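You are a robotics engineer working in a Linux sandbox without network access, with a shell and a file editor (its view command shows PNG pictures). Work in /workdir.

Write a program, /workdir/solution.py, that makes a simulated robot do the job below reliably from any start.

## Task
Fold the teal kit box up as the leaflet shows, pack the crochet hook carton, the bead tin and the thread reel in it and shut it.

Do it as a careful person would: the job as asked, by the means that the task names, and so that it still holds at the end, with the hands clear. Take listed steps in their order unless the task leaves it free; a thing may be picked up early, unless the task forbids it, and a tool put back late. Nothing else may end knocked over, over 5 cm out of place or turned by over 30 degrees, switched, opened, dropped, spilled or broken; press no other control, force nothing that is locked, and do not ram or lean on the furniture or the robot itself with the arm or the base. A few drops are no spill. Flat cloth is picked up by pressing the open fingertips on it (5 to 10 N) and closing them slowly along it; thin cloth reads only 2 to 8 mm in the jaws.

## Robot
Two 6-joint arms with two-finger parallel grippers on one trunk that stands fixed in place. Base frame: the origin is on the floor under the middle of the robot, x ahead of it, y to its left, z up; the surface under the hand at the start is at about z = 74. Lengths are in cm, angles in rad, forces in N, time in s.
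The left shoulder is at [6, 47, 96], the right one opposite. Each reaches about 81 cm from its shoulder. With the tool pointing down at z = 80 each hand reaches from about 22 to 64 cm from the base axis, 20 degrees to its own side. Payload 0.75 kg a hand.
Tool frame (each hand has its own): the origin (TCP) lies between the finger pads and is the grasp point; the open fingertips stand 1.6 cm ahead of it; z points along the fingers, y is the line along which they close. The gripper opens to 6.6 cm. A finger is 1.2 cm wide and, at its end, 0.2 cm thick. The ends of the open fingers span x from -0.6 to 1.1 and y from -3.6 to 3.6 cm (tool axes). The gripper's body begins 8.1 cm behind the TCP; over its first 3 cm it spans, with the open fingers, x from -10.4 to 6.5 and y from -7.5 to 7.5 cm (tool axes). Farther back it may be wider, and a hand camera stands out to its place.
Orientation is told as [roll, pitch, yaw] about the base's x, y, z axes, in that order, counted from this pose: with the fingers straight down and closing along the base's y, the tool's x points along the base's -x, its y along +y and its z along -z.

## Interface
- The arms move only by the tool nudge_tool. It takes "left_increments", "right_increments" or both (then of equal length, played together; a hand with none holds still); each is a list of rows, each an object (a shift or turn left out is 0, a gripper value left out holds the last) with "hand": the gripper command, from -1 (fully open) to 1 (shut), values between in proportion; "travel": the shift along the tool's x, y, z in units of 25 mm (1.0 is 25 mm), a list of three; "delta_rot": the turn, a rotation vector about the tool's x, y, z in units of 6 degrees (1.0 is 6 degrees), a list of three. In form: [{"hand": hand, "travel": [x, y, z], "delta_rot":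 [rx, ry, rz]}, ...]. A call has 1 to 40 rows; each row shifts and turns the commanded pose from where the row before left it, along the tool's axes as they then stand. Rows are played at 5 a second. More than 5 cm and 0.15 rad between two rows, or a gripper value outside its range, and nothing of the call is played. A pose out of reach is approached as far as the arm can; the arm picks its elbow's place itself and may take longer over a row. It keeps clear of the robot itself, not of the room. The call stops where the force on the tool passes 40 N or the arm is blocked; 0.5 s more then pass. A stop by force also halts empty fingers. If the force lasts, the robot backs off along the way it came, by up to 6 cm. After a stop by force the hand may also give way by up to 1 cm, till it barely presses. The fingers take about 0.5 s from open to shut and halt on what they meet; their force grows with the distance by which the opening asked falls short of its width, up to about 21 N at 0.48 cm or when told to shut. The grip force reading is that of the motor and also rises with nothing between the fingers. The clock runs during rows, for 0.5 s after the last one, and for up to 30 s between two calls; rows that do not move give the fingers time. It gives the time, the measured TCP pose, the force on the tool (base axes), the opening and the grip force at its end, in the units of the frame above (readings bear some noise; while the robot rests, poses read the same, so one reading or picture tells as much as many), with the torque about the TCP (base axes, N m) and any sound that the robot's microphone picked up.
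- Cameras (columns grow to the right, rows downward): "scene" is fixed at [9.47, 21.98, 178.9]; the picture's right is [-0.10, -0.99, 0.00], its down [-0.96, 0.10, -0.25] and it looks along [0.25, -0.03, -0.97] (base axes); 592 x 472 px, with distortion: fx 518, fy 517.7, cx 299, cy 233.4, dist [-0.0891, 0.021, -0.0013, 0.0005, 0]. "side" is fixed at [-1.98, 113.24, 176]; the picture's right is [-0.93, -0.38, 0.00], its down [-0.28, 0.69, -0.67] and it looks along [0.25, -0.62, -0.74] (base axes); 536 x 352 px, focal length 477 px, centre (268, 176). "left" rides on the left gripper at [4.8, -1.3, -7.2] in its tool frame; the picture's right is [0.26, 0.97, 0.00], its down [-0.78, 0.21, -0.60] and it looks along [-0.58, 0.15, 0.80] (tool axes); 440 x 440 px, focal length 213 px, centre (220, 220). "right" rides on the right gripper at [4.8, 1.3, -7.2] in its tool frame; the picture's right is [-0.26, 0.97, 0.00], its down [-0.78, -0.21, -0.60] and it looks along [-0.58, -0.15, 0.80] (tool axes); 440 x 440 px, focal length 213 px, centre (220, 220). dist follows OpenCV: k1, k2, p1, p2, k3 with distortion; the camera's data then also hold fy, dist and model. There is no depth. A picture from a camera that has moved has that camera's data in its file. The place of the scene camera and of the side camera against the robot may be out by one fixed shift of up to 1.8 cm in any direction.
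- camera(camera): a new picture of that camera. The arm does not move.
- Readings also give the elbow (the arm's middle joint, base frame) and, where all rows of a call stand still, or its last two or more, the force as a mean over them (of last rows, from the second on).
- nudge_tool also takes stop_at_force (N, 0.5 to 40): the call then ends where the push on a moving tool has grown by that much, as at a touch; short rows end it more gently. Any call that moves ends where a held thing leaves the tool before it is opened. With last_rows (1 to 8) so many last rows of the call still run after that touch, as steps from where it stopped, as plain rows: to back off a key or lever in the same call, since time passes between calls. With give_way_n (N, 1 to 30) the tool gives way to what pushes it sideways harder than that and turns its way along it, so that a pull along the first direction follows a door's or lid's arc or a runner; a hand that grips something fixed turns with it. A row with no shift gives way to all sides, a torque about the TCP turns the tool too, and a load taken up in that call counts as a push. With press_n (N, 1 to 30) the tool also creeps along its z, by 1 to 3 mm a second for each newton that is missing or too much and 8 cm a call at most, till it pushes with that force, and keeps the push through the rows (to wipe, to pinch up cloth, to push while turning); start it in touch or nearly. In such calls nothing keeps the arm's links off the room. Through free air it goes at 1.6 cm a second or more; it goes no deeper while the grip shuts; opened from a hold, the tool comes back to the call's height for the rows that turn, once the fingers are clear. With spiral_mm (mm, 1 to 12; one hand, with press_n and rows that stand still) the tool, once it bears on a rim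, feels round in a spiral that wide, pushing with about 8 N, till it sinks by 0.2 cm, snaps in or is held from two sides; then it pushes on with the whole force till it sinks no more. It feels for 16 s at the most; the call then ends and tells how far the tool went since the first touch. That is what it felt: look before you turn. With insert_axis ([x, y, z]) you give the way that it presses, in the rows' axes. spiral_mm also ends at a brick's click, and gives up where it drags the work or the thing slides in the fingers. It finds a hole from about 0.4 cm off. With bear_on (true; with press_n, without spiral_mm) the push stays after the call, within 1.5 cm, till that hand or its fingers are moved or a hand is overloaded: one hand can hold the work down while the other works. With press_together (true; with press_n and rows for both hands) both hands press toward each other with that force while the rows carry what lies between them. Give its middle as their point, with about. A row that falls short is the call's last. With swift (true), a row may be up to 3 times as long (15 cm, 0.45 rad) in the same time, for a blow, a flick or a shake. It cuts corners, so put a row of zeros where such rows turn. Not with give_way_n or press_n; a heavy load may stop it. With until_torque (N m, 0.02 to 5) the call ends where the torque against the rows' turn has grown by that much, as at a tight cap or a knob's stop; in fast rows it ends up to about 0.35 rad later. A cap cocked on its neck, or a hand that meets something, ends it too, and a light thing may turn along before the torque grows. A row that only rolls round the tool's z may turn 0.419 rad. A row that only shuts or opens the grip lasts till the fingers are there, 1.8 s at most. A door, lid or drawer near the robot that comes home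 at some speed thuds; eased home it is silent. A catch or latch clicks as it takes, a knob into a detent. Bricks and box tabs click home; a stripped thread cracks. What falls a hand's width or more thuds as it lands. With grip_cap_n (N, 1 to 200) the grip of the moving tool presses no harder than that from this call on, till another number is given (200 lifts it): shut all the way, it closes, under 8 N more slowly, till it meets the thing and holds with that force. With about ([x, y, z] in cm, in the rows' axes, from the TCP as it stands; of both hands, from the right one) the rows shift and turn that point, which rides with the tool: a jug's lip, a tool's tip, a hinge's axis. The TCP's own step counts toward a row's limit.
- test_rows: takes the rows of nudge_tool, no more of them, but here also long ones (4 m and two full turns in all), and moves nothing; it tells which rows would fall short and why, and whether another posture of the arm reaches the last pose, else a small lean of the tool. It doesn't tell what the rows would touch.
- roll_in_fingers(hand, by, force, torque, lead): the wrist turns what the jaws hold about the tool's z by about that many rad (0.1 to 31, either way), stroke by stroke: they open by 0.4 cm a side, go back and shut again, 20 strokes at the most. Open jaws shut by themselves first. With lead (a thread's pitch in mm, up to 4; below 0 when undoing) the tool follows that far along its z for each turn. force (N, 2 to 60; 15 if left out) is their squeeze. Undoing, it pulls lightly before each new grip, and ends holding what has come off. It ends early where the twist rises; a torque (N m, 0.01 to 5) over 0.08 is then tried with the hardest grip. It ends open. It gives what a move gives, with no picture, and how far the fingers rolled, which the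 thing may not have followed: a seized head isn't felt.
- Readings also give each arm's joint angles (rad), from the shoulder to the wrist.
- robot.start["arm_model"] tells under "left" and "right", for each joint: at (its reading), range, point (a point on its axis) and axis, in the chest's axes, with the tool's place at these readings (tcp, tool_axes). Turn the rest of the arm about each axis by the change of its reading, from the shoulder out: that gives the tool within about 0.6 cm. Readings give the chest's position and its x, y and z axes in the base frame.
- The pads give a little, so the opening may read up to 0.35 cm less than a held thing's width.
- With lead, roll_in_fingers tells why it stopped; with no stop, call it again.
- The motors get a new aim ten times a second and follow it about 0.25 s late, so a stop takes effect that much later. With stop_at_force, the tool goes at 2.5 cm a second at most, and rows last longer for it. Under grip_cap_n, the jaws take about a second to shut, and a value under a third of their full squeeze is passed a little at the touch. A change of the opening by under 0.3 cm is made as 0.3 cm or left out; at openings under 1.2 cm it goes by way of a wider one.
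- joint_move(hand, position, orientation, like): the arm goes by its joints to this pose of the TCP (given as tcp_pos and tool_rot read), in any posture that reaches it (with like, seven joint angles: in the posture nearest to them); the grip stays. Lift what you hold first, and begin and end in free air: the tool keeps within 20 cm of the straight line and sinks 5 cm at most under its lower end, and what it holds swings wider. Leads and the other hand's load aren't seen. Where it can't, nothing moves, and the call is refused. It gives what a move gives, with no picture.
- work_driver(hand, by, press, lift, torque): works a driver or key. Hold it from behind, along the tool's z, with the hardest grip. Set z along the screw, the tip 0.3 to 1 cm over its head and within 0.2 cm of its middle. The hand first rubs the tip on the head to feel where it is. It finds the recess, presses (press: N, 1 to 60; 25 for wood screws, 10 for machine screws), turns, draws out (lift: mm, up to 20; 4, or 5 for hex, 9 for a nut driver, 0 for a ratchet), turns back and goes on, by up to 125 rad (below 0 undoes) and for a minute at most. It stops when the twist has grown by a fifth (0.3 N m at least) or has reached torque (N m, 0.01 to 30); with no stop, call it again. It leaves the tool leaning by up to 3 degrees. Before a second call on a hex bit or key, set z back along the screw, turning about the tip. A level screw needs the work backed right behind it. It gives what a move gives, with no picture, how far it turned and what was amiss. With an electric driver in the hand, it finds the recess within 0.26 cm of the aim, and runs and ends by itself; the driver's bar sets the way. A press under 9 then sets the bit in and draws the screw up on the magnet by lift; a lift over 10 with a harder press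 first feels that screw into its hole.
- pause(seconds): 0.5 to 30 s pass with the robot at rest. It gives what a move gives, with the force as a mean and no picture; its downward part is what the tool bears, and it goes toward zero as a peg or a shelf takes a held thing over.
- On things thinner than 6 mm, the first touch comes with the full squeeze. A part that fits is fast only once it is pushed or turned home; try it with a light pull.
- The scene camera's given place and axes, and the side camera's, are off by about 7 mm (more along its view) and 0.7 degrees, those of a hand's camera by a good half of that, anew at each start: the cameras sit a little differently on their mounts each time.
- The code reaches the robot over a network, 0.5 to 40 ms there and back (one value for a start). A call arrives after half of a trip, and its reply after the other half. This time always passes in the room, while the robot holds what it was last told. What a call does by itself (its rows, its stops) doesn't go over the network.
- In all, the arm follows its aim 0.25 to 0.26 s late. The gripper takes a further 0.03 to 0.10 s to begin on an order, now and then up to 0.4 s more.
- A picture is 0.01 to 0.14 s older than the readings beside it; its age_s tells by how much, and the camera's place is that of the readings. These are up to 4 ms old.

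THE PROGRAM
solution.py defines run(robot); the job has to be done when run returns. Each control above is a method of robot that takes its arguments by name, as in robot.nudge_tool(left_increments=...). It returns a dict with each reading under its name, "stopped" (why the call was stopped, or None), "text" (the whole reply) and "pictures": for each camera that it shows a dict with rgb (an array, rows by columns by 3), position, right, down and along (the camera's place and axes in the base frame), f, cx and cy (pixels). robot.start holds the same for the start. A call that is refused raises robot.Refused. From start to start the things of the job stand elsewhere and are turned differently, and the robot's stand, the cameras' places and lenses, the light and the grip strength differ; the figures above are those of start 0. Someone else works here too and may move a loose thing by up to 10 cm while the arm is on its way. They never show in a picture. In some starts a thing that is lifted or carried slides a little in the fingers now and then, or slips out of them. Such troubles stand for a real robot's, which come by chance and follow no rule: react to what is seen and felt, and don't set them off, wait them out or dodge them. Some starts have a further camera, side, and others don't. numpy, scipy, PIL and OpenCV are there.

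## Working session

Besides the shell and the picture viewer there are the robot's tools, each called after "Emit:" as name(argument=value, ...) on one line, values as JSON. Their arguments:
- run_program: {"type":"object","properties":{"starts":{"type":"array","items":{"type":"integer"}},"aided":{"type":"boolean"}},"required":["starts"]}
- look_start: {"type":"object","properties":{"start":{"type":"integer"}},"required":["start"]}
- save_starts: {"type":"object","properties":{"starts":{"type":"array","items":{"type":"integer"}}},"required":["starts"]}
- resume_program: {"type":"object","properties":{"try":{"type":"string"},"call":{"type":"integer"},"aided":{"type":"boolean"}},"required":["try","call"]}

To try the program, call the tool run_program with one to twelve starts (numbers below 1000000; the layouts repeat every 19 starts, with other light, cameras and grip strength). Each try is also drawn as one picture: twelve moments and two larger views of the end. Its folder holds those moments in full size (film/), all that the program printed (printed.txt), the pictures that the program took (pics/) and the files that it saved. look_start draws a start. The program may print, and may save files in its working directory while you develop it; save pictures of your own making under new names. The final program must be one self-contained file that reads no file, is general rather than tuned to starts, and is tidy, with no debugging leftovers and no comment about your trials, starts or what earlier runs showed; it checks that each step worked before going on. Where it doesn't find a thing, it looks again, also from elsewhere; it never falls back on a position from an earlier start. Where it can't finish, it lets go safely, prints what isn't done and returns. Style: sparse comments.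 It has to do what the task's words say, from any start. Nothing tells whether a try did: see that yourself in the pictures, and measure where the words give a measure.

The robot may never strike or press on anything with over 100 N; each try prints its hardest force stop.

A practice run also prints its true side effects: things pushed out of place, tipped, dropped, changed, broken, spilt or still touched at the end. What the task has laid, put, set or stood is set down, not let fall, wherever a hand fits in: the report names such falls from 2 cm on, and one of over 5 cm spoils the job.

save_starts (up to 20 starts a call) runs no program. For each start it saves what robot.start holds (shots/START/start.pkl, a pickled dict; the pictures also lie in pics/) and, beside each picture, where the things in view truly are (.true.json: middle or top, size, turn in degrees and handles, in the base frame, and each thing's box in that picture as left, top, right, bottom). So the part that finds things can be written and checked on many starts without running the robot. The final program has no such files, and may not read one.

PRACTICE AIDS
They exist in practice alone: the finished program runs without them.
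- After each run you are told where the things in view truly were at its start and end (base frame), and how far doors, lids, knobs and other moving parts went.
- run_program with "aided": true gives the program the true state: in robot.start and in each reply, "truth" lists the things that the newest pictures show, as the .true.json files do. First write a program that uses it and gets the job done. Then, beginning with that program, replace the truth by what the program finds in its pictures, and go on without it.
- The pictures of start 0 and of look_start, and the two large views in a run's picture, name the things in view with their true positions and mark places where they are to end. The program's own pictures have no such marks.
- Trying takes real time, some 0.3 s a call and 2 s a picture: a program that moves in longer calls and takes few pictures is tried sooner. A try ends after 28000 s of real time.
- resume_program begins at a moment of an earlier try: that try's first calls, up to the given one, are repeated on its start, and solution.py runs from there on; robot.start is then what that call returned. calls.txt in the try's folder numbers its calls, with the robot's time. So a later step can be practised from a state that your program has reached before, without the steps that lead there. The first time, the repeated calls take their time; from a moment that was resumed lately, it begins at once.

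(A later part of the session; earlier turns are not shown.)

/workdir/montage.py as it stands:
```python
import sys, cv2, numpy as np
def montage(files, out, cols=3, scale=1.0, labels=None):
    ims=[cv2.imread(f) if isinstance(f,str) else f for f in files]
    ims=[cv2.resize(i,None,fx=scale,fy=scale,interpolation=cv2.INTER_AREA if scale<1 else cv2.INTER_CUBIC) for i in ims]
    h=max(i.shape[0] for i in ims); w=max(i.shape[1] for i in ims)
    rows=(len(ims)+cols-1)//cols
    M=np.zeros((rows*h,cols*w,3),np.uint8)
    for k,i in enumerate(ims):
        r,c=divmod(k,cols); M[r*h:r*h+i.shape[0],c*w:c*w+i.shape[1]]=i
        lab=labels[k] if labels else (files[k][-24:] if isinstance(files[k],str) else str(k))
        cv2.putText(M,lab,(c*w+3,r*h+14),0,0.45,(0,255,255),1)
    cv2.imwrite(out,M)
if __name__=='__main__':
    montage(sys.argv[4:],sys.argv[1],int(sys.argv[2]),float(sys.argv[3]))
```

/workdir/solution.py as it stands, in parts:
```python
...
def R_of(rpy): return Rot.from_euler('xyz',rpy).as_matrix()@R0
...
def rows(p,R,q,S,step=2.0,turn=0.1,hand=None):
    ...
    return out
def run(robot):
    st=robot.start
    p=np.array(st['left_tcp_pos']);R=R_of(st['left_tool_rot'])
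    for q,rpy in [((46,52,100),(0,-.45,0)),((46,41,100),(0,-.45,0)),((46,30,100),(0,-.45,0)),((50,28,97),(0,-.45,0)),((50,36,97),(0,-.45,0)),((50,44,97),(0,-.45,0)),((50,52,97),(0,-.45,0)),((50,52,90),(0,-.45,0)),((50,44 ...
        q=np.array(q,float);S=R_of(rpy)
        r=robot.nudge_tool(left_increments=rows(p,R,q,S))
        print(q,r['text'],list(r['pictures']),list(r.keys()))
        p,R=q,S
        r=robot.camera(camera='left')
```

Emit:
run_program(starts=[0], aided=true)

```text
start 0: the program ran to its end; ended at 17 s after 22 calls; force stops 0; side effects: none; picture: runs/002_start0/film.png
truly, at the start (base frame, cm): teal kit box middle [35.4, 33.7, 74.1], turned 17.0 degrees; crochet hook carton middle [38.2, -11.5, 74.8], turned -20.0 degrees; teal kit box inside top [35.3, 33.8, 74.2], turned 17.0 degrees; bead tin middle [29.8, -0.2, 74.9], turned -77.0 degrees; thread reel middle [52.9, 10.4, 74.9], turned -125.0 degrees; teal kit box front wall middle [38.7, 23.0, 74.1], turned to -0.0 degrees (shut 90.0, open 0.0); teal kit box wall top middle [39.6, 20.2, 74.1], turned to -0.0 degrees (shut 90.0, open 0.0); teal kit box inner wall middle [40.4, 17.5, 74.1], turned to -0.0 degrees (shut 90.0, open 0.0); teal kit box right front ear middle [49.4, 26.4, 74.1], turned to -0.0 degrees (shut 90.0, open 0.0); teal kit box right side middle [46.2, 37.1, 74.1], turned to -0.0 degrees (shut 90.0, open 0.0); teal kit box left front ear middle [27.9, 19.7, 74.1], turned to -0.0 degrees (shut 90.0, open 0.0); teal kit box left side middle [24.6, 30.3, 74.1], turned to -0.0 degrees (shut 90.0, open 0.0); teal kit box back wall middle [32.0, 44.4, 74.1], turned to -0.0 degrees (shut 90.0, open 0.0); teal kit box right back ear middle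 [42.8, 47.7, 74.1], turned to 0.0 degrees (shut 90.0, open 0.0); teal kit box left back ear middle [21.3, 40.9, 74.1], turned to 0.0 degrees (shut 90.0, open 0.0); kit box leaflet middle [64.5, 41.1, 87.3], turned -90.0 degrees
truly, at the end (base frame, cm): teal kit box middle [35.4, 33.7, 74.1], turned 17.0 degrees; crochet hook carton middle [38.2, -11.5, 74.8], turned -20.0 degrees; teal kit box inside top [35.3, 33.8, 74.2], turned 17.0 degrees; bead tin middle [29.8, -0.2, 74.9], turned -77.0 degrees; thread reel middle [52.9, 10.4, 74.9], turned -125.0 degrees; teal kit box right front ear middle [49.4, 26.4, 74.1], turned to -0.0 degrees (shut 90.0, open 0.0); teal kit box right side middle [46.2, 37.1, 74.1], turned to -0.0 degrees (shut 90.0, open 0.0); kit box leaflet middle [64.5, 41.1, 87.3], turned -90.0 degrees; teal kit box front wall middle [38.7, 23.0, 74.1], turned to -0.0 degrees (shut 90.0, open 0.0); teal kit box wall top middle [39.6, 20.2, 74.1], turned to -0.0 degrees (shut 90.0, open 0.0); teal kit box inner wall middle [40.4, 17.5, 74.1], turned to -0.0 degrees (shut 90.0, open 0.0); teal kit box right back ear middle [42.8, 47.7, 74.1], turned to 0.0 degrees (shut 90.0, open 0.0); teal kit box back wall middle [32.0, 44.4, 74.1], turned to -0.0 degrees (shut 90.0, open 0.0); teal kit box left front ear middle [27.9, 19.7, 74.1], turned to -0.0 degrees (shut 90.0, open 0.0); teal kit box left side middle [24.6, 30.3, 74.1], turned to -0.0 degrees (shut 90.0, open 0.0); teal kit box left back ear middle [21.3, 40.9, 74.1], turned to 0.0 degrees (shut 90.0, open 0.0)
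truly, parts that move: teal kit box front wall turns from 90 (shut) to 0 (open) degrees: -0 at the start, -0 to -0 on the way, -0 at the end; teal kit box wall top turns from 90 (shut) to 0 (open) degrees: -0 at the start, -0 to -0 on the way, -0 at the end; teal kit box inner wall turns from 90 (shut) to 0 (open) degrees: -0 at the start, -0 to -0 on the way, -0 at the end; teal kit box right front ear turns from 90 (shut) to 0 (open) degrees: -0 at the start, -0 to -0 on the way, -0 at the end; teal kit box right side turns from 90 (shut) to 0 (open) degrees: -0 at the start, -0 to -0 on the way, -0 at the end; teal kit box left front ear turns from 90 (shut) to 0 (open) degrees: -0 at the start, -0 to -0 on the way, -0 at the end; teal kit box left side turns from 90 (shut) to 0 (open) degrees: -0 at the start, -0 to -0 on the way, -0 at the end; teal kit box back wall turns from 90 (shut) to 0 (open) degrees: -0 at the start, -0 to -0 on the way, -0 at the end
of", 'chest position', 'chest axes', 'truth', 'pictures']
[50. 36. 90.] time_s: 16.0
left_tcp_pos: [49.77, 36.22, 90.24]
left_tool_rot: [-0.007, -0.451, 0.005]
left_contact_force: [-10.0, 2.5, -0.6]
left_moment: [-0.14, -0.25, -0.06]
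left_finger_gap: 6.6
left_gripper_force: 0.1
left_joint angles: [0.295, 0.185, 0.0, 1.955, -0.225, 0.579, 0.461]
left_elbow: [16.91, 43.7, 124.4]
right_tcp_pos: [34.87, -6.04, 99.82]
right_tool_rot: [-0.012, 0.005, 0.002]
right_contact_force: [-1.9, -2.8, -1.9]
right_moment: [0.2, -0.03, 0.0]
right_finger_gap: 6.6
right_gripper_force: 0.0
right_joint angles: [0.958, 0.536, 0.0, 1.002, -0.002, 1.618, 0.955]
right_elbow: [17.79, -30.3, 118.8]
left joints allow a turn about the tool's z of: [3.491, -2.618]
chest position: [-0.01, -0.01, 96.0]
chest axes: [[1.0, 0.0, 0.0], [0.0, 1.0, 0.0], [0.0, 0.0, 1.0]] [] ['stopped', 'text', 'time_s', 'left_tcp_pos', 'left_tool_rot', 'left_contact_force', 'left_moment', 'left_finger_gap', 'left_gripper_force', 'left_joint angles', 'left_elbow', 'right_tcp_pos', 'right_tool_rot', 'right_contact_force', 'right_moment', 'right_finger_gap', 'right_gripper_force', 'right_joint angles', 'right_elbow', "left joints allow a turn about the tool's z of", 'chest position', 'chest axes', 'truth', 'pictures']
[50. 28. 90.] time_s: 17.3
left_tcp_pos: [49.99, 28.14, 90.27]
left_tool_rot: [-0.005, -0.45, 0.004]
left_contact_force: [-8.6, 5.9, -0.4]
left_moment: [-0.21, -0.13, -0.03]
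left_finger_gap: 6.6
left_gripper_force: 0.1
left_joint angles: [0.489, 0.279, 0.0, 1.813, -0.33, 0.672, 0.71]
left_elbow: [18.3, 40.39, 123.2]
right_tcp_pos: [34.87, -6.03, 99.83]
right_tool_rot: [-0.012, 0.005, 0.002]
right_contact_force: [-2.0, -2.8, -2.5]
right_moment: [0.19, -0.04, -0.01]
right_finger_gap: 6.6
right_gripper_force: 0.0
right_joint angles: [0.958, 0.536, 0.0, 1.002, -0.002, 1.62, 0.955]
right_elbow: [17.79, -30.3, 118.8]
left joints allow a turn about the tool's z of: [3.665, -2.269]
chest position: [-0.01, -0.01, 96.0]
chest axes: [[1.0, 0.0, 0.0], [0.0, 1.0, 0.0], [0.0, 0.0, 1.0]] [] ['stopped', 'text', 'time_s', 'left_tcp_pos', 'left_tool_rot', 'left_contact_force', 'left_moment', 'left_finger_gap', 'left_gripper_force', 'left_joint angles', 'left_elbow', 'right_tcp_pos', 'right_tool_rot', 'right_contact_force', 'right_moment', 'right_finger_gap', 'right_gripper_force', 'right_joint angles', 'right_elbow', "left joints allow a turn about the tool's z of", 'chest position', 'chest axes', 'truth', 'pictures']
```

```bash
cd /workdir; ls -R runs/002_start0 | head -80; head -c 2500 runs/002_start0/printed.txt; cat runs/002_start0/calls.txt | head; python3 - <<'E'
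import glob,cv2
from montage import montage
fs=sorted(glob.glob('runs/002_start0/pics/*left.png'))[1:]
montage([cv2.rotate(cv2.imread(f),cv2.ROTATE_180) for f in fs],'v/m.png',4,1)
E
```

```text
runs/002_start0:
calls.txt
film
film.png
pics
printed.txt
solution.py

runs/002_start0/film:
00_0s.png
01_0s.png
02_5s.png
03_5s.png
04_5s.png
05_11s.png
06_11s.png
07_16s.png
08_16s.png
09_16s.png
10_17s.png
11_17s.png

runs/002_start0/pics:
000_left.json
000_left.png
000_right.json
000_right.png
000_scene.json
000_scene.png
000_side.json
000_side.png
002_left.json
002_left.png
005_left.json
005_left.png
007_left.json
007_left.png
009_left.json
009_left.png
011_left.json
011_left.png
014_left.json
014_left.png
016_left.json
016_left.png
018_left.json
018_left.png
020_left.json
020_left.png
023_left.json
023_left.png
025_left.json
025_left.png
[ 46.  52. 100.] time_s: 3.3
left_tcp_pos: [45.93, 51.78, 100.35]
left_tool_rot: [-0.006, -0.455, 0.004]
left_contact_force: [0.5, -0.9, 4.4]
left_moment: [0.03, 0.32, -0.02]
left_finger_gap: 6.6
left_gripper_force: 0.1
left_joint angles: [-0.155, -0.108, 0.0, 1.955, 0.096, 0.848, -0.201]
left_elbow: [8.6, 47.38, 126.51]
right_tcp_pos: [34.79, -5.98, 99.79]
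right_tool_rot: [-0.01, 0.011, 0.002]
right_contact_force: [2.4, 2.9, 1.5]
right_moment: [-0.2, 0.07, 0.0]
right_finger_gap: 6.6
right_gripper_force: 0.1
right_joint angles: [0.958, 0.536, 0.0, 1.002, 0.003, 1.618, 0.955]
right_elbow: [17.79, -30.3, 118.8]
left joints allow a turn about the tool's z of: [2.793, -3.142]
chest position: [-0.01, -0.01, 96.0]
chest axes: [[1.0, 0.0, 0.0], [0.0, 1.0, 0.0], [0.0, 0.0, 1.0]] [] ['stopped', 'text', 'time_s', 'left_tcp_pos', 'left_tool_rot', 'left_contact_force', 'left_moment', 'left_finger_gap', 'left_gripper_force', 'left_joint angles', 'left_elbow', 'right_tcp_pos', 'right_tool_rot', 'right_contact_force', 'right_moment', 'right_finger_gap', 'right_gripper_force', 'right_joint angles', 'right_elbow', "left joints allow a turn about the tool's z of", 'chest position', 'chest axes', 'truth', 'pictures']
[ 46.  41. 100.] time_s: 5.1
left_tcp_pos: [45.91, 41.33, 100.13]
left_tool_rot: [-0.009, -0.452, 0.005]
left_contact_force: [-9.0, 1.9, -3.3]
left_moment: [-0.11, -0.28, -0.01]
left_finger_gap: 6.6
left_gripper_force: 0.2
left_joint angles: [0.176, -0.103, 0.0, 1.955, -0.094, 0.845, 0.223]
left_elbow: [8.81, 46.49, 126.5]
right_tcp_pos: [34.79, -5.99, 99.78]
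right_tool_rot: [-0.01, 0.011, 0.002]
right_contact_force: [1.5, 2.0, 2.1]
right_moment: [-0.19, 0.05, -0.02]
right_finger_gap: 6.6
right_gripper_force: 0.1
right_joint angles: [0.958, 0.536, 0.0, 1.004, 0.003, 1.618, 0.955]
right_elbow: [17.79, -30.3, 118.8]
left joints allow a turn about the tool's z of: [3.142, -2.793]
chest position: [-0.01, -0.01, 96.0]
chest axes: [[1.0, 0.0, 0.0], [0.0, 1.0, 0.0], [0.0, 0.0, 1.0]] [] ['stopped', 'text', 'time_s', 'left_tcp_pos', 'left_tool_rot', 'left_contact_force', 'left_moment', 'left_finger_gap', 'left_gripper_force', 'left_joint angles', 'left_elbow', 'right_tcp_pos', 'right_tool_rot', 'right_contact_force', 'right_moment', 'right_finger_gap', 'right_gripper_force', 'right_joint angles', 'right_elbow', "left joints allow a turn about the tool's z of", 'chest position', 'chest axes', 'truth', 'pictures']
[ 46.  30. 100.] time_s: 6.8
left_tcp_pos: [45.85, 30.2, 101 3.3 s nudge_tool
2 3.4 s camera
3 5.1 s nudge_tool
4 5.1 s camera
5 6.8 s nudge_tool
6 6.8 s camera
7 8.0 s nudge_tool
8 8.0 s camera
9 9.3 s nudge_tool
10 9.3 s camera
```

View /workdir/v/m.png

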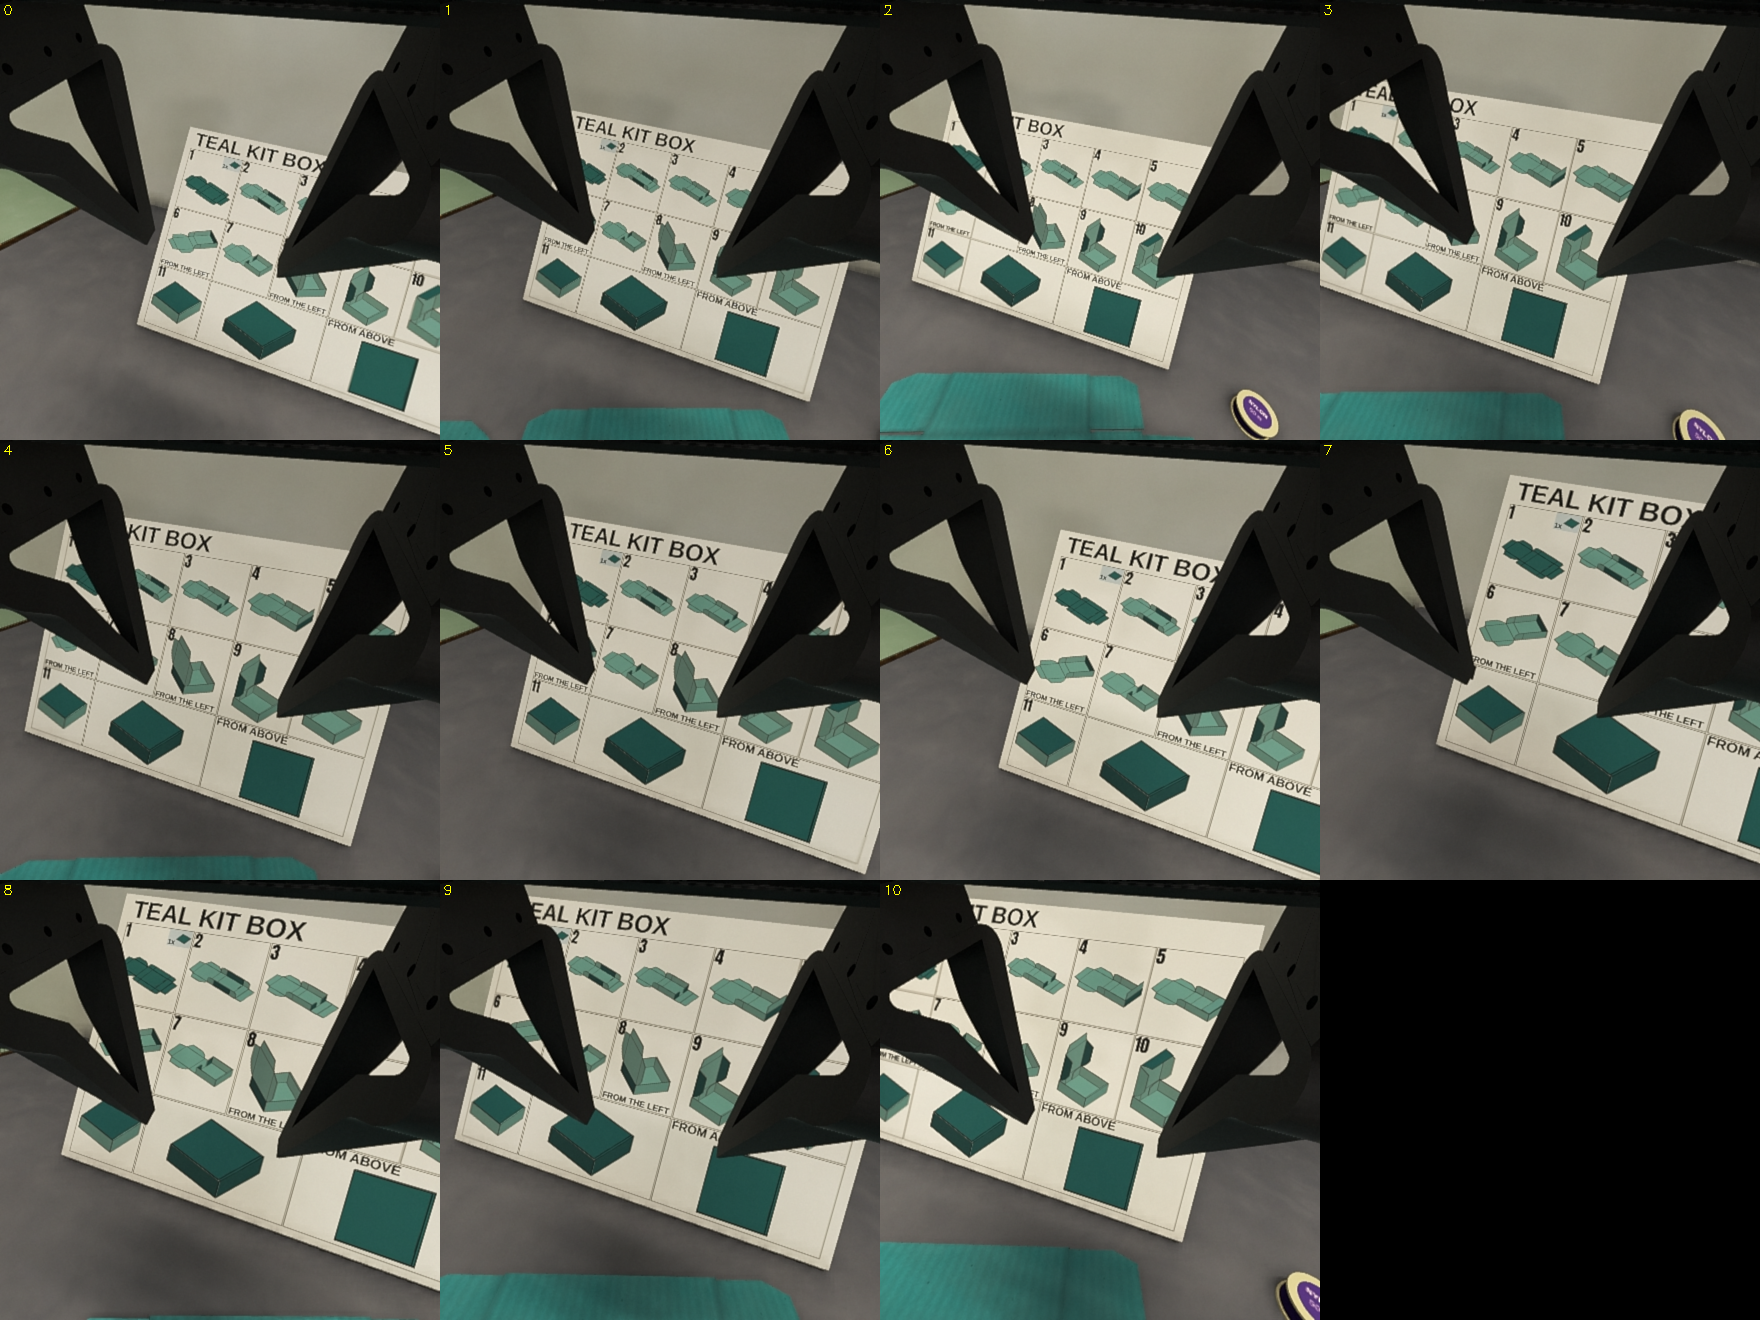

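View /workdir/runs/002_start0/film.png

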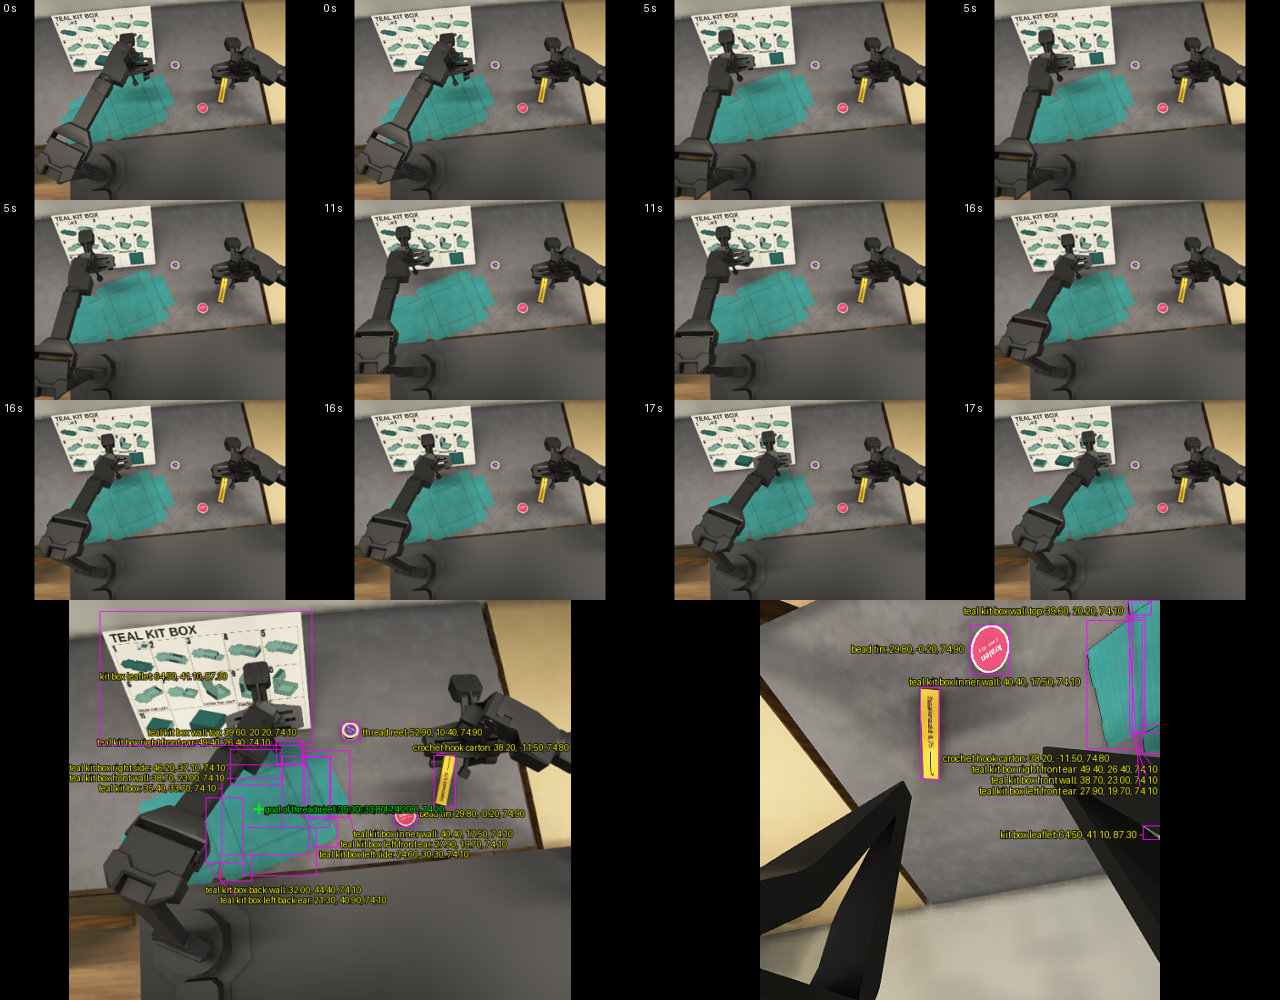

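```bash
cd /workdir; python3 - <<'E'
s=open('solution.py').read()
s=s[:s.index('def run')]+'''
def run(robot):
    st=robot.start
    p=np.array(st['left_tcp_pos']);R=R_of(st['left_tool_rot'])
    L=[]
    for y in (56,48,40,32,24): L.append(((61,y,96),(0,-.6,0)))
    for y in (24,32,40,48,56): L.append(((57,y,88),(0,-.6,0)))
    for y in (56,44,30): L.append(((52,y,81),(0,-.6,0)))
    L.append(((42,30,92),(0,0,0)))
    for x,y in ((46,22),(46,36),(42,50),(38,62),(34,72),(30,56),(30,42),(33,28),(36,18)): L.append(((x,y,86),(0,.5,0.2)))
    for q,rpy in L:
        q=np.array(q,float);S=R_of(rpy)
        r=robot.nudge_tool(left_increments=rows(p,R,q,S))
        print(q,r['left_tcp_pos'],r['stopped'])
        p,R=q,S
        r=robot.camera(camera='left')
        json.dump(r['truth'],open('truth_%d_%d.json'%(q[0],q[1]),'w'))
'''
open('solution.py','w').write(s)
E
```

```text
(no output)
```

Emit:
run_program(starts=[0], aided=true)

```text
start 0: the program ran to its end; ended at 37 s after 46 calls; force stops 0; side effects: none; picture: runs/003_start0/film.png
truly, at the start (base frame, cm): teal kit box middle [35.4, 33.7, 74.1], turned 17.0 degrees; crochet hook carton middle [38.2, -11.5, 74.8], turned -20.0 degrees; teal kit box inside top [35.3, 33.8, 74.2], turned 17.0 degrees; bead tin middle [29.8, -0.2, 74.9], turned -77.0 degrees; thread reel middle [52.9, 10.4, 74.9], turned -125.0 degrees; teal kit box front wall middle [38.7, 23.0, 74.1], turned to -0.0 degrees (shut 90.0, open 0.0); teal kit box wall top middle [39.6, 20.2, 74.1], turned to -0.0 degrees (shut 90.0, open 0.0); teal kit box inner wall middle [40.4, 17.5, 74.1], turned to -0.0 degrees (shut 90.0, open 0.0); teal kit box right front ear middle [49.4, 26.4, 74.1], turned to -0.0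 degrees (shut 90.0, open 0.0); teal kit box right side middle [46.2, 37.1, 74.1], turned to -0.0 degrees (shut 90.0, open 0.0); teal kit box left front ear middle [27.9, 19.7, 74.1], turned to -0.0 degrees (shut 90.0, open 0.0); teal kit box left side middle [24.6, 30.3, 74.1], turned to -0.0 degrees (shut 90.0, open 0.0); teal kit box back wall middle [32.0, 44.4, 74.1], turned to -0.0 degrees (shut 90.0, open 0.0); teal kit box right back ear middle [42.8, 47.7, 74.1], turned to 0.0 degrees (shut 90.0, open 0.0); teal kit box left back ear middle [21.3, 40.9, 74.1], turned to 0.0 degrees (shut 90.0, open 0.0); kit box leaflet middle [64.5, 41.1, 87.3], turned -90.0 degrees
truly, at the end (base frame, cm): teal kit box middle [35.4, 33.7, 74.1], turned 17.0 degrees; crochet hook carton middle [38.2, -11.5, 74.8], turned -20.0 degrees; teal kit box inside top [35.3, 33.8, 74.2], turned 17.0 degrees; bead tin middle [29.8, -0.2, 74.9], turned -77.0 degrees; thread reel middle [52.9, 10.4, 74.9], turned -125.0 degrees; teal kit box inner wall middle [40.4, 17.5, 74.1], turned to -0.0 degrees (shut 90.0, open 0.0); teal kit box wall top middle [39.6, 20.2, 74.1], turned to -0.0 degrees (shut 90.0, open 0.0); teal kit box front wall middle [38.7, 23.0, 74.1], turned to -0.0 degrees (shut 90.0, open 0.0); teal kit box left front ear middle [27.9, 19.7, 74.1], turned to -0.0 degrees (shut 90.0, open 0.0); teal kit box right front ear middle [49.4, 26.4, 74.1], turned to -0.0 degrees (shut 90.0, open 0.0); teal kit box left side middle [24.6, 30.3, 74.1], turned to -0.0 degrees (shut 90.0, open 0.0); teal kit box right side middle [46.2, 37.1, 74.1], turned to -0.0 degrees (shut 90.0, open 0.0); teal kit box back wall middle [32.0, 44.4, 74.1], turned to -0.0 degrees (shut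 90.0, open 0.0); teal kit box left back ear middle [21.3, 40.9, 74.1], turned to 0.0 degrees (shut 90.0, open 0.0); kit box leaflet middle [64.5, 41.1, 87.3], turned -90.0 degrees; teal kit box right back ear middle [42.8, 47.7, 74.1], turned to 0.0 degrees (shut 90.0, open 0.0)
truly, parts that move: teal kit box front wall turns from 90 (shut) to 0 (open) degrees: -0 at the start, -0 to -0 on the way, -0 at the end; teal kit box wall top turns from 90 (shut) to 0 (open) degrees: -0 at the start, -0 to -0 on the way, -0 at the end; teal kit box inner wall turns from 90 (shut) to 0 (open) degrees: -0 at the start, -0 to -0 on the way, -0 at the end; teal kit box right front ear turns from 90 (shut) to 0 (open) degrees: -0 at the start, -0 to -0 on the way, -0 at the end; teal kit box right side turns from 90 (shut) to 0 (open) degrees: -0 at the start, -0 to -0 on the way, -0 at the end; teal kit box left front ear turns from 90 (shut) to 0 (open) degrees: -0 at the start, -0 to -0 on the way, -0 at the end; teal kit box left side turns from 90 (shut) to 0 (open) degrees: -0 at the start, -0 to -0 on the way, -0 at the end; teal kit box back wall turns from 90 (shut) to 0 (open) degrees: -0 at the start, -0 to -0 on the way, -0 at the end
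[61. 56. 96.] [60.7, 55.58, 95.86] None
[61. 48. 96.] [61.11, 47.94, 94.78] None
[61. 40. 96.] [60.78, 40.04, 94.97] None
[61. 32. 96.] [60.92, 32.2, 96.25] None
[61. 24. 96.] [60.9, 24.12, 96.13] None
[57. 24. 88.] [57.12, 24.18, 87.44] None
[57. 32. 88.] [56.86, 31.86, 86.85] None
[57. 40. 88.] [56.86, 39.74, 86.7] None
[57. 48. 88.] [56.92, 47.52, 86.71] None
[57. 56. 88.] [56.71, 55.59, 87.64] None
[52. 56. 81.] [52.39, 55.52, 81.46] None
[52. 44. 81.] [51.92, 44.01, 80.36] None
[52. 30. 81.] [51.98, 30.06, 81.28] None
[42. 30. 92.] [43.13, 30.29, 89.64] None
[46. 22. 86.] [43.54, 29.44, 90.46] None
[46. 36. 86.] [45.68, 42.77, 91.36] None
[42. 50. 86.] [45.5, 45.47, 91.43] None
[38. 62. 86.] [45.29, 47.64, 91.47] None
[34. 72. 86.] [45.25, 48.0, 91.51] None
[30. 56. 86.] [39.99, 33.13, 87.85] None
[30. 42. 86.] [37.85, 19.81, 84.88] None
[33. 28. 86.] [38.48, 5.43, 83.78] None
[36. 18. 86.] [38.54, 4.72, 83.77] None
```

```bash
cd /workdir; python3 - <<'E'
import glob,cv2
from montage import montage
fs=sorted(glob.glob('runs/003_start0/pics/*left.png'))[1:]
montage([cv2.rotate(cv2.imread(f),cv2.ROTATE_180) for f in fs[:12]],'v/m.png',4,1.1)
montage([cv2.rotate(cv2.imread(f),cv2.ROTATE_180) for f in fs[12:]],'v/m2.png',4,1)
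E
ls runs/003_start0
```

```text
calls.txt
film
film.png
pics
printed.txt
solution.py
truth_30_42.json
truth_30_56.json
truth_33_28.json
truth_34_72.json
truth_36_18.json
truth_38_62.json
truth_42_30.json
truth_42_50.json
truth_46_22.json
truth_46_36.json
truth_52_30.json
truth_52_44.json
truth_52_56.json
truth_57_24.json
truth_57_32.json
truth_57_40.json
truth_57_48.json
truth_57_56.json
truth_61_24.json
truth_61_32.json
truth_61_40.json
truth_61_48.json
truth_61_56.json
```

View /workdir/v/m.png

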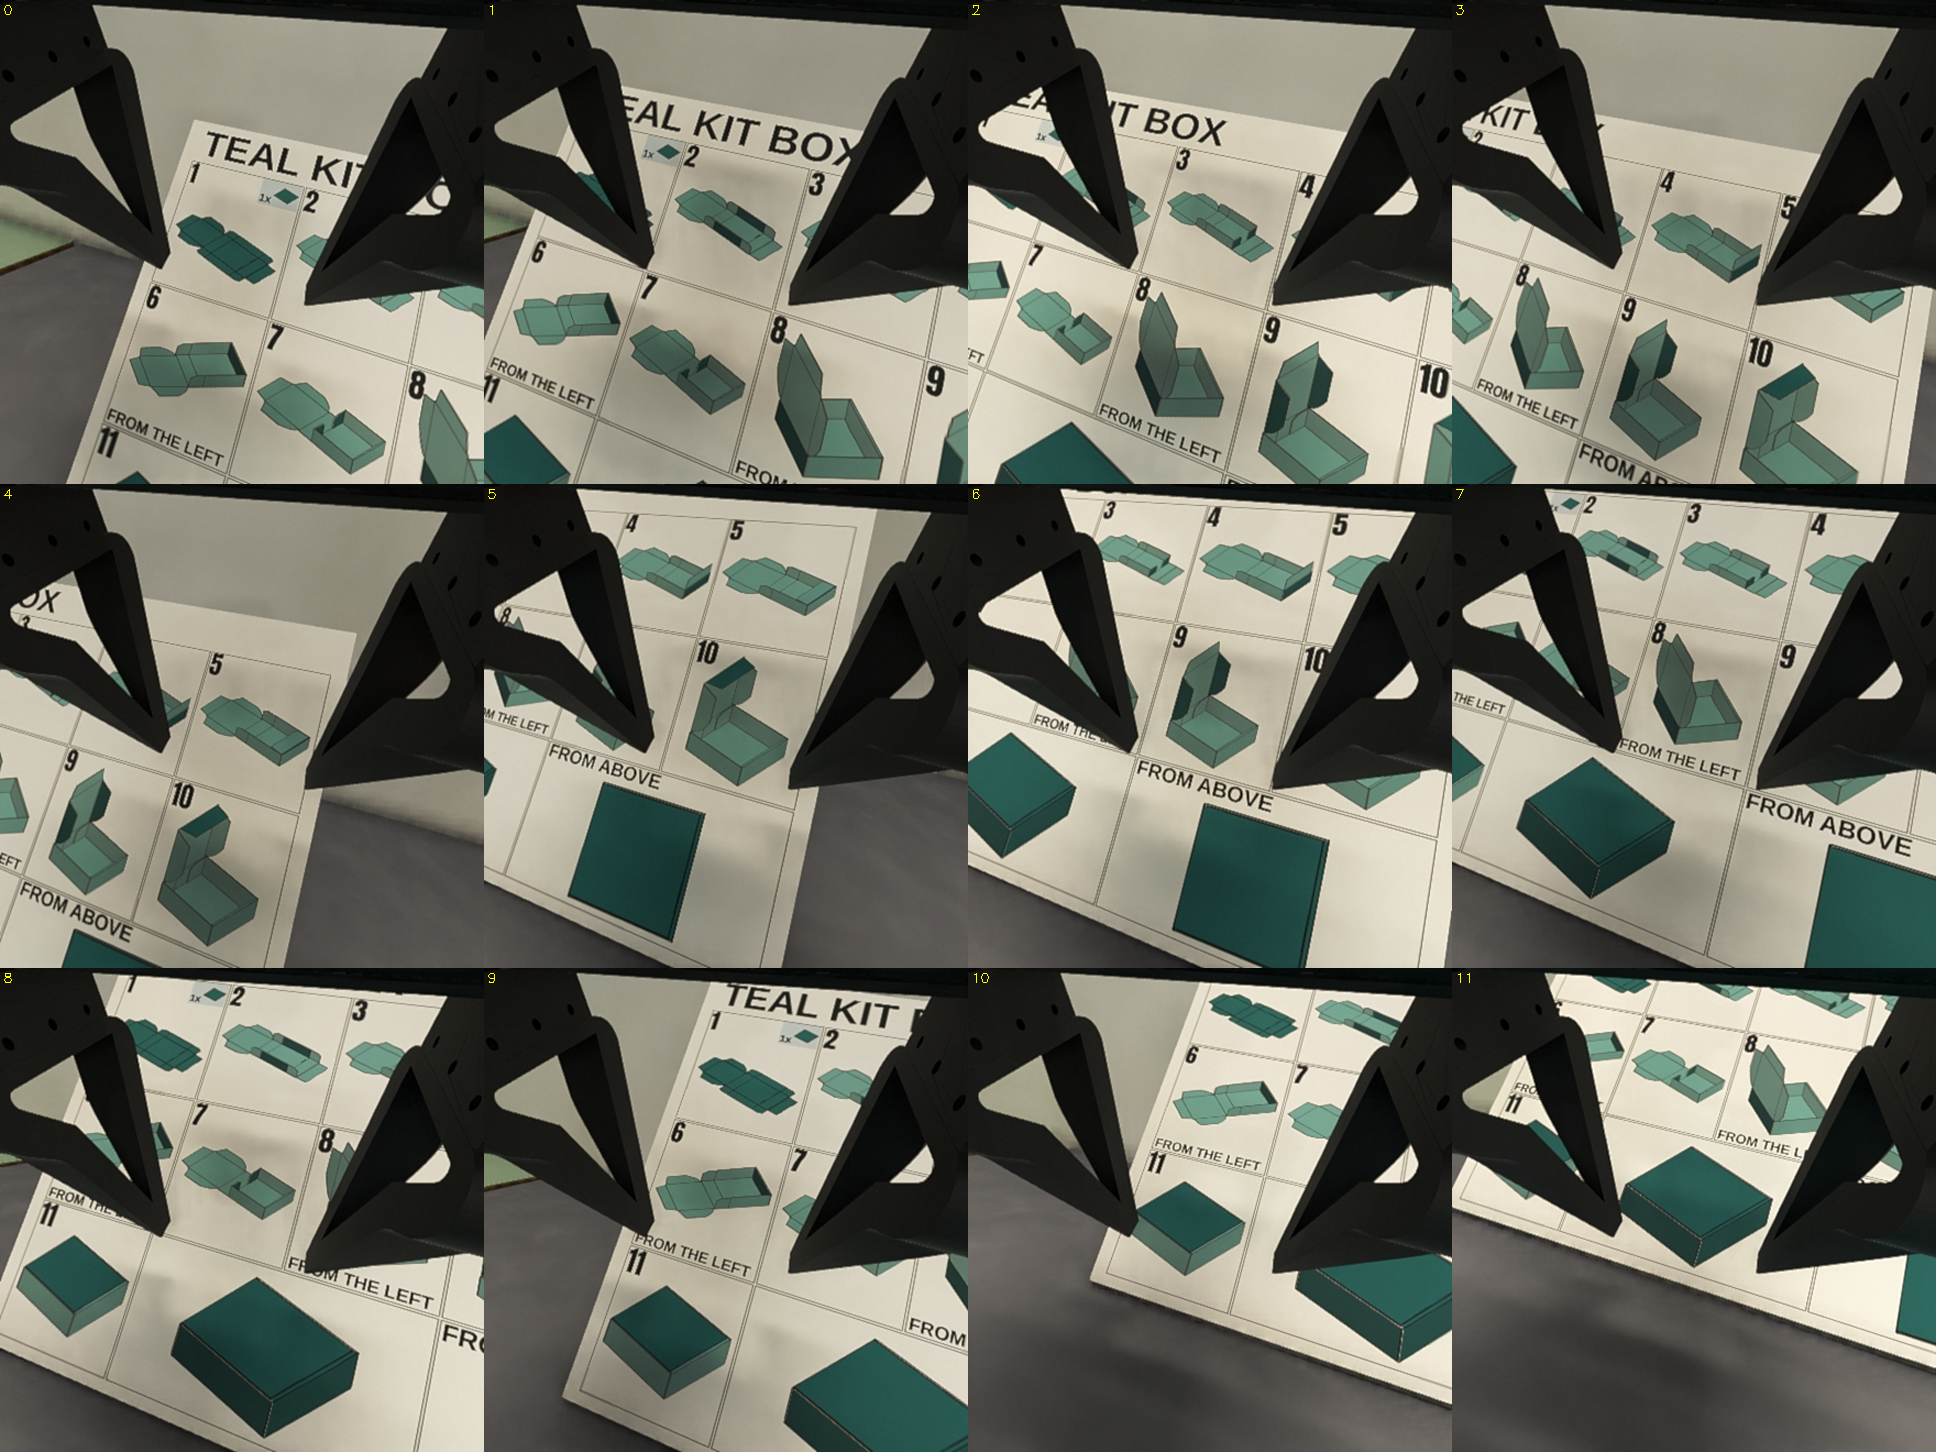

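View /workdir/v/m2.png

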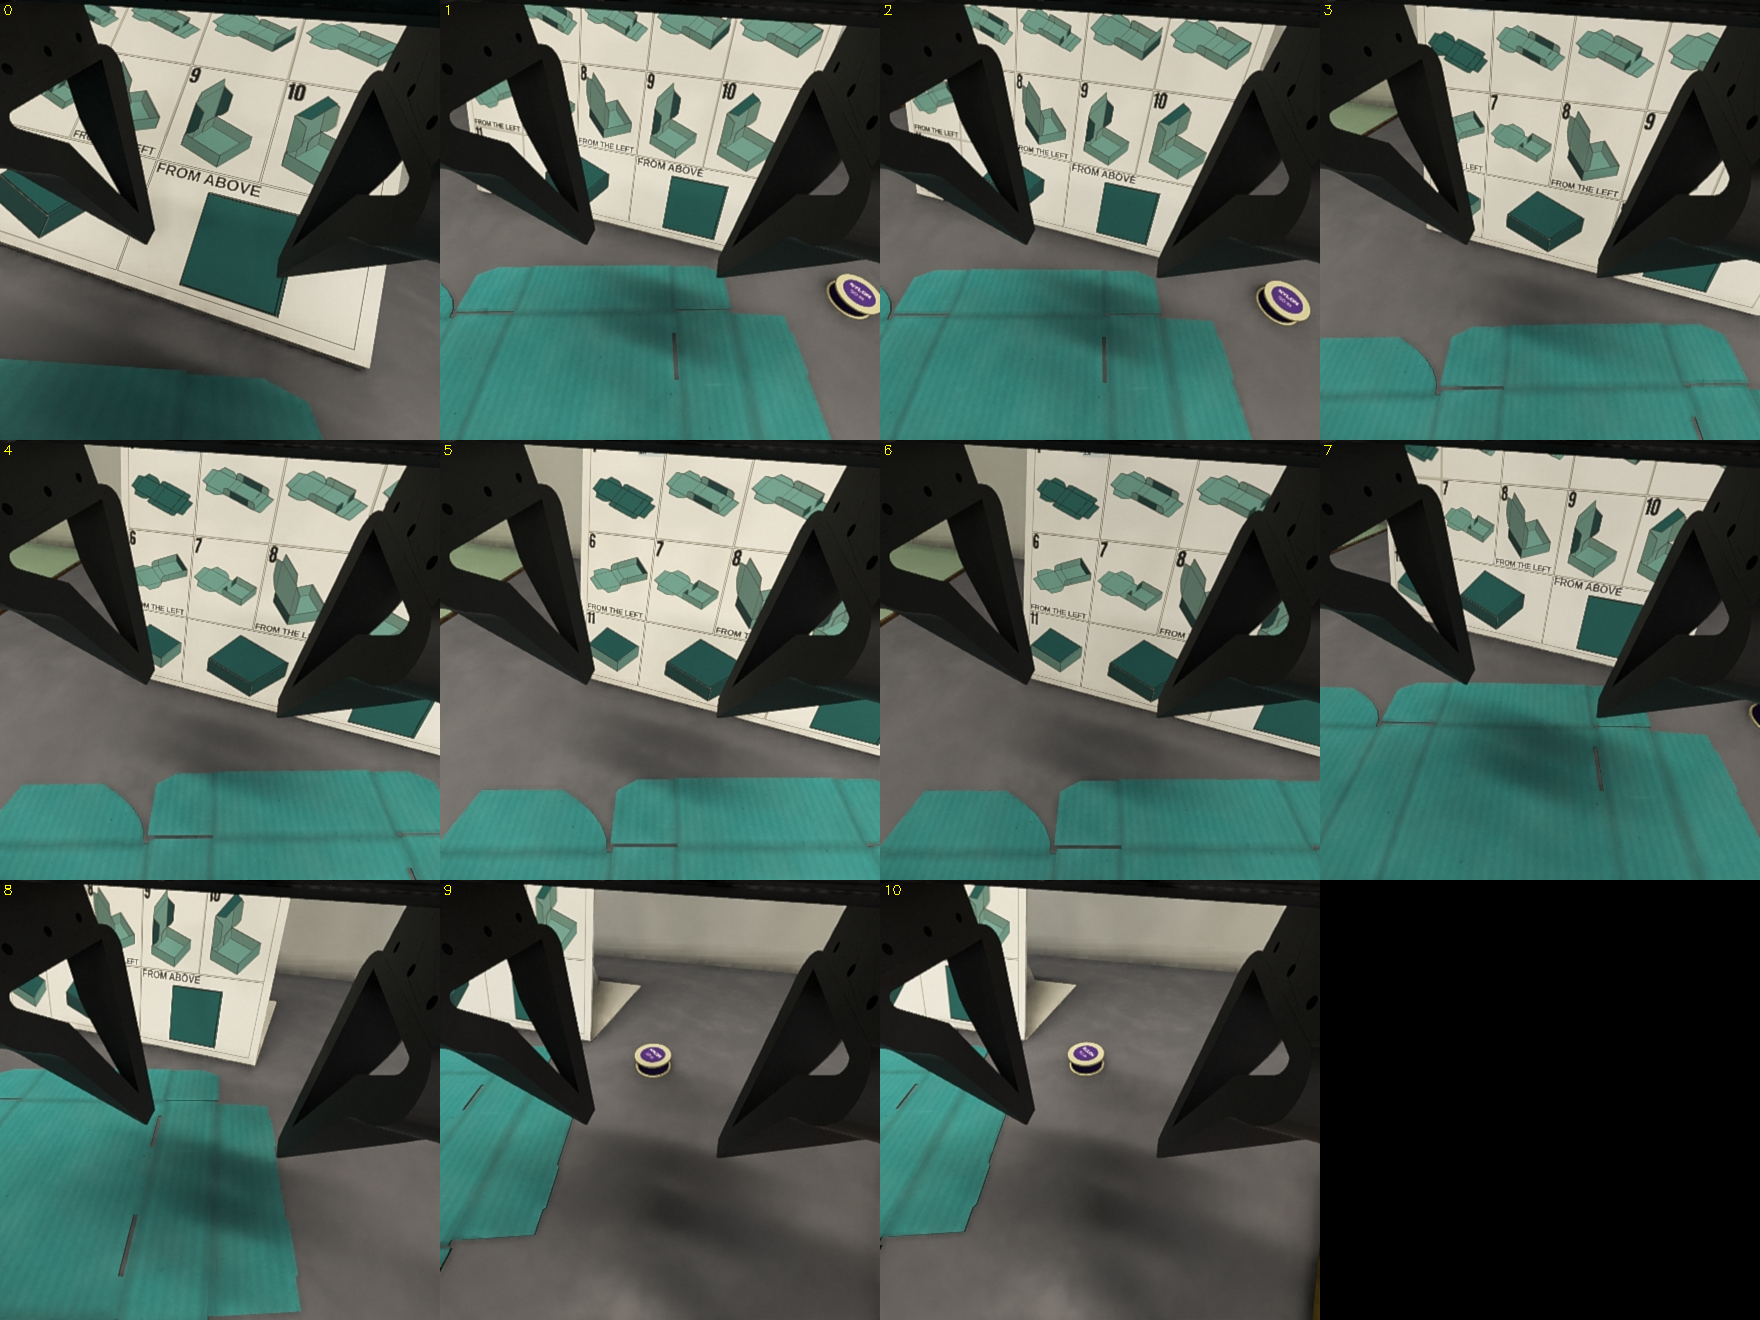

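```bash
cd /workdir; python3 - <<'E'
import glob,json,numpy as np
for f in sorted(glob.glob('runs/003_start0/pics/*left.json'))[11:]:
    d=json.load(open(f)); print(f[-14:],d['position'],d['along'])
E
cat runs/003_start0/calls.txt | sed -n 20,46p; cat runs/003_start0/truth_30_42.json | head -c 3000
```

```text
/025_left.json [44.17, 54.46, 84.59] [0.9347, 0.1418, -0.326]
/027_left.json [43.72, 43.05, 83.43] [0.938, 0.1281, -0.3221]
/030_left.json [43.82, 28.92, 84.45] [0.9307, 0.1502, -0.3337]
/032_left.json [37.7, 28.76, 96.38] [0.635, 0.1914, -0.7485]
/034_left.json [38.14, 27.86, 97.2] [0.6319, 0.2003, -0.7487]
/037_left.json [40.46, 41.04, 98.18] [0.6131, 0.2165, -0.7598]
/039_left.json [40.29, 43.68, 98.27] [0.6101, 0.2208, -0.761]
/041_left.json [40.06, 45.83, 98.27] [0.6129, 0.2255, -0.7574]
/043_left.json [40.03, 46.17, 98.33] [0.6123, 0.2275, -0.7571]
/045_left.json [34.58, 31.31, 94.54] [0.6308, 0.2237, -0.743]
/048_left.json [32.49, 17.94, 91.61] [0.6276, 0.2268, -0.7447]
/050_left.json [33.1, 3.55, 90.48] [0.6297, 0.2315, -0.7415]
/052_left.json [33.16, 2.85, 90.44] [0.6291, 0.2333, -0.7415]
20 16.6 s camera
21 18.1 s nudge_tool
22 18.2 s camera
23 20.2 s nudge_tool
24 20.2 s camera
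25 22.1 s nudge_tool
26 22.1 s camera
27 24.2 s nudge_tool
28 24.3 s camera
29 25.0 s nudge_tool
30 25.0 s camera
31 27.1 s nudge_tool
32 27.1 s camera
33 28.1 s nudge_tool
34 28.1 s camera
35 29.0 s nudge_tool
36 29.0 s camera
37 29.8 s nudge_tool
38 29.8 s camera
39 32.1 s nudge_tool
40 32.1 s camera
41 34.0 s nudge_tool
42 34.1 s camera
43 36.2 s nudge_tool
44 36.2 s camera
45 36.9 s nudge_tool
46 36.9 s camera
[{"name": "teal kit box", "centre": [35.4, 33.7, 74.1], "size": [17.2, 16.9, 0.2], "yaw": 17.0, "tilt": 0, "foot_top_z": [74.0, 74.2]}, {"name": "crochet hook carton", "centre": [38.2, -11.5, 74.8], "size": [14.0, 2.6, 1.7], "yaw": -20.0, "tilt": 0, "foot_top_z": [74.0, 75.7]}, {"name": "teal kit box inside", "top": [35.3, 33.8, 74.2], "size": [14.6, 13.6], "yaw": 17.0}, {"name": "bead tin", "centre": [29.8, -0.2, 74.9], "size": [4.9, 4.9, 1.8], "yaw": -77.0, "tilt": 0, "foot_top_z": [74.0, 75.8]}, {"name": "thread reel", "centre": [52.9, 10.4, 74.9], "size": [4.2, 4.2, 1.8], "yaw": -125.0, "tilt": 0, "foot_top_z": [74.0, 75.8]}, {"name": "teal kit box wall top", "centre": [39.6, 20.2, 74.1], "moves": "turns", "axis": [-0.95, -0.3, 0.0], "pivot": [39.5, 20.5, 74.1], "now": -0.0, "shut_open": [90.0, 0.0]}, {"name": "teal kit box inner wall", "centre": [40.4, 17.5, 74.1], "handles": [[41.0, 15.7, 74.1]], "moves": "turns", "axis": [-0.95, -0.3, 0.0], "pivot": [39.6, 20.0, 74.1], "now": -0.0, "shut_open": [90.0, 0.0]}, {"name": "teal kit box front wall", "centre": [38.7, 23.0, 74.1], "moves": "turns", "axis": [-0.95, -0.3, 0.0], "pivot": [37.9, 25.6, 74.1], "now": -0.0, "shut_open": [90.0, 0.0]}, {"name": "teal kit box left front ear", "centre": [27.9, 19.7, 74.1], "handles": [[29.6, 17.9, 74.1]], "moves": "turns", "axis": [-0.95, -0.3, 0.0], "pivot": [27.0, 22.5,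 74.1], "now": -0.0, "shut_open": [90.0, 0.0]}, {"name": "teal kit box right front ear", "centre": [49.4, 26.4, 74.1], "handles": [[49.7, 24.1, 74.1]], "moves": "turns", "axis": [-0.95, -0.3, 0.0], "pivot": [48.6, 29.2, 74.1], "now": -0.0, "shut_open": [90.0, 0.0]}, {"name": "teal kit box left side", "centre": [24.6, 30.3, 74.1], "moves": "turns", "axis": [-0.3, 0.95, 0.0], "pivot": [27.2, 31.1, 74.1], "now": -0.0, "shut_open": [90.0, 0.0]}, {"name": "teal kit box right side", "centre": [46.2, 37.1, 74.1], "moves": "turns", "axis": [0.3, -0.95, 0.0], "pivot": [43.6, 36.3, 74.1], "now": -0.0, "shut_open": [90.0, 0.0]}, {"name": "teal kit box back wall", "centre": [32.0, 44.4, 74.1], "moves": "turns", "axis": [0.95, 0.3, 0.0], "pivot": [32.8, 41.8, 74.1], "now": -0.0, "shut_open": [90.0, 0.0]}, {"name": "teal kit box left back ear", "centre": [21.3, 40.9, 74.1], "handles": [[21.7, 43.4, 74.1]], "moves": "turns", "axis": [0.95, 0.3, 0.0], "pivot": [22.1, 38.2, 74.1], "now": 0.0, "shut_open": [90.0, 0.0]}, {"name": "teal kit box right back ear", "centre": [42.8, 47.7, 74.1], "handles": [[41.7, 49.7, 74.1]], "moves": "turns", "axis": [0.95, 0.3, 0.0], "pivot": [43.7, 44.9, 74.1], "now": 0.0, "shut_open": [90.0, 0.0]}, {"name": "kit box leaflet", "centre": [64.5, 41.1, 87.3], "size": [42.0, 19.3, 26.5], "yaw": -90.0, "tilt": 0, "foot_top_z": [74.0, 100.5]}]
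```

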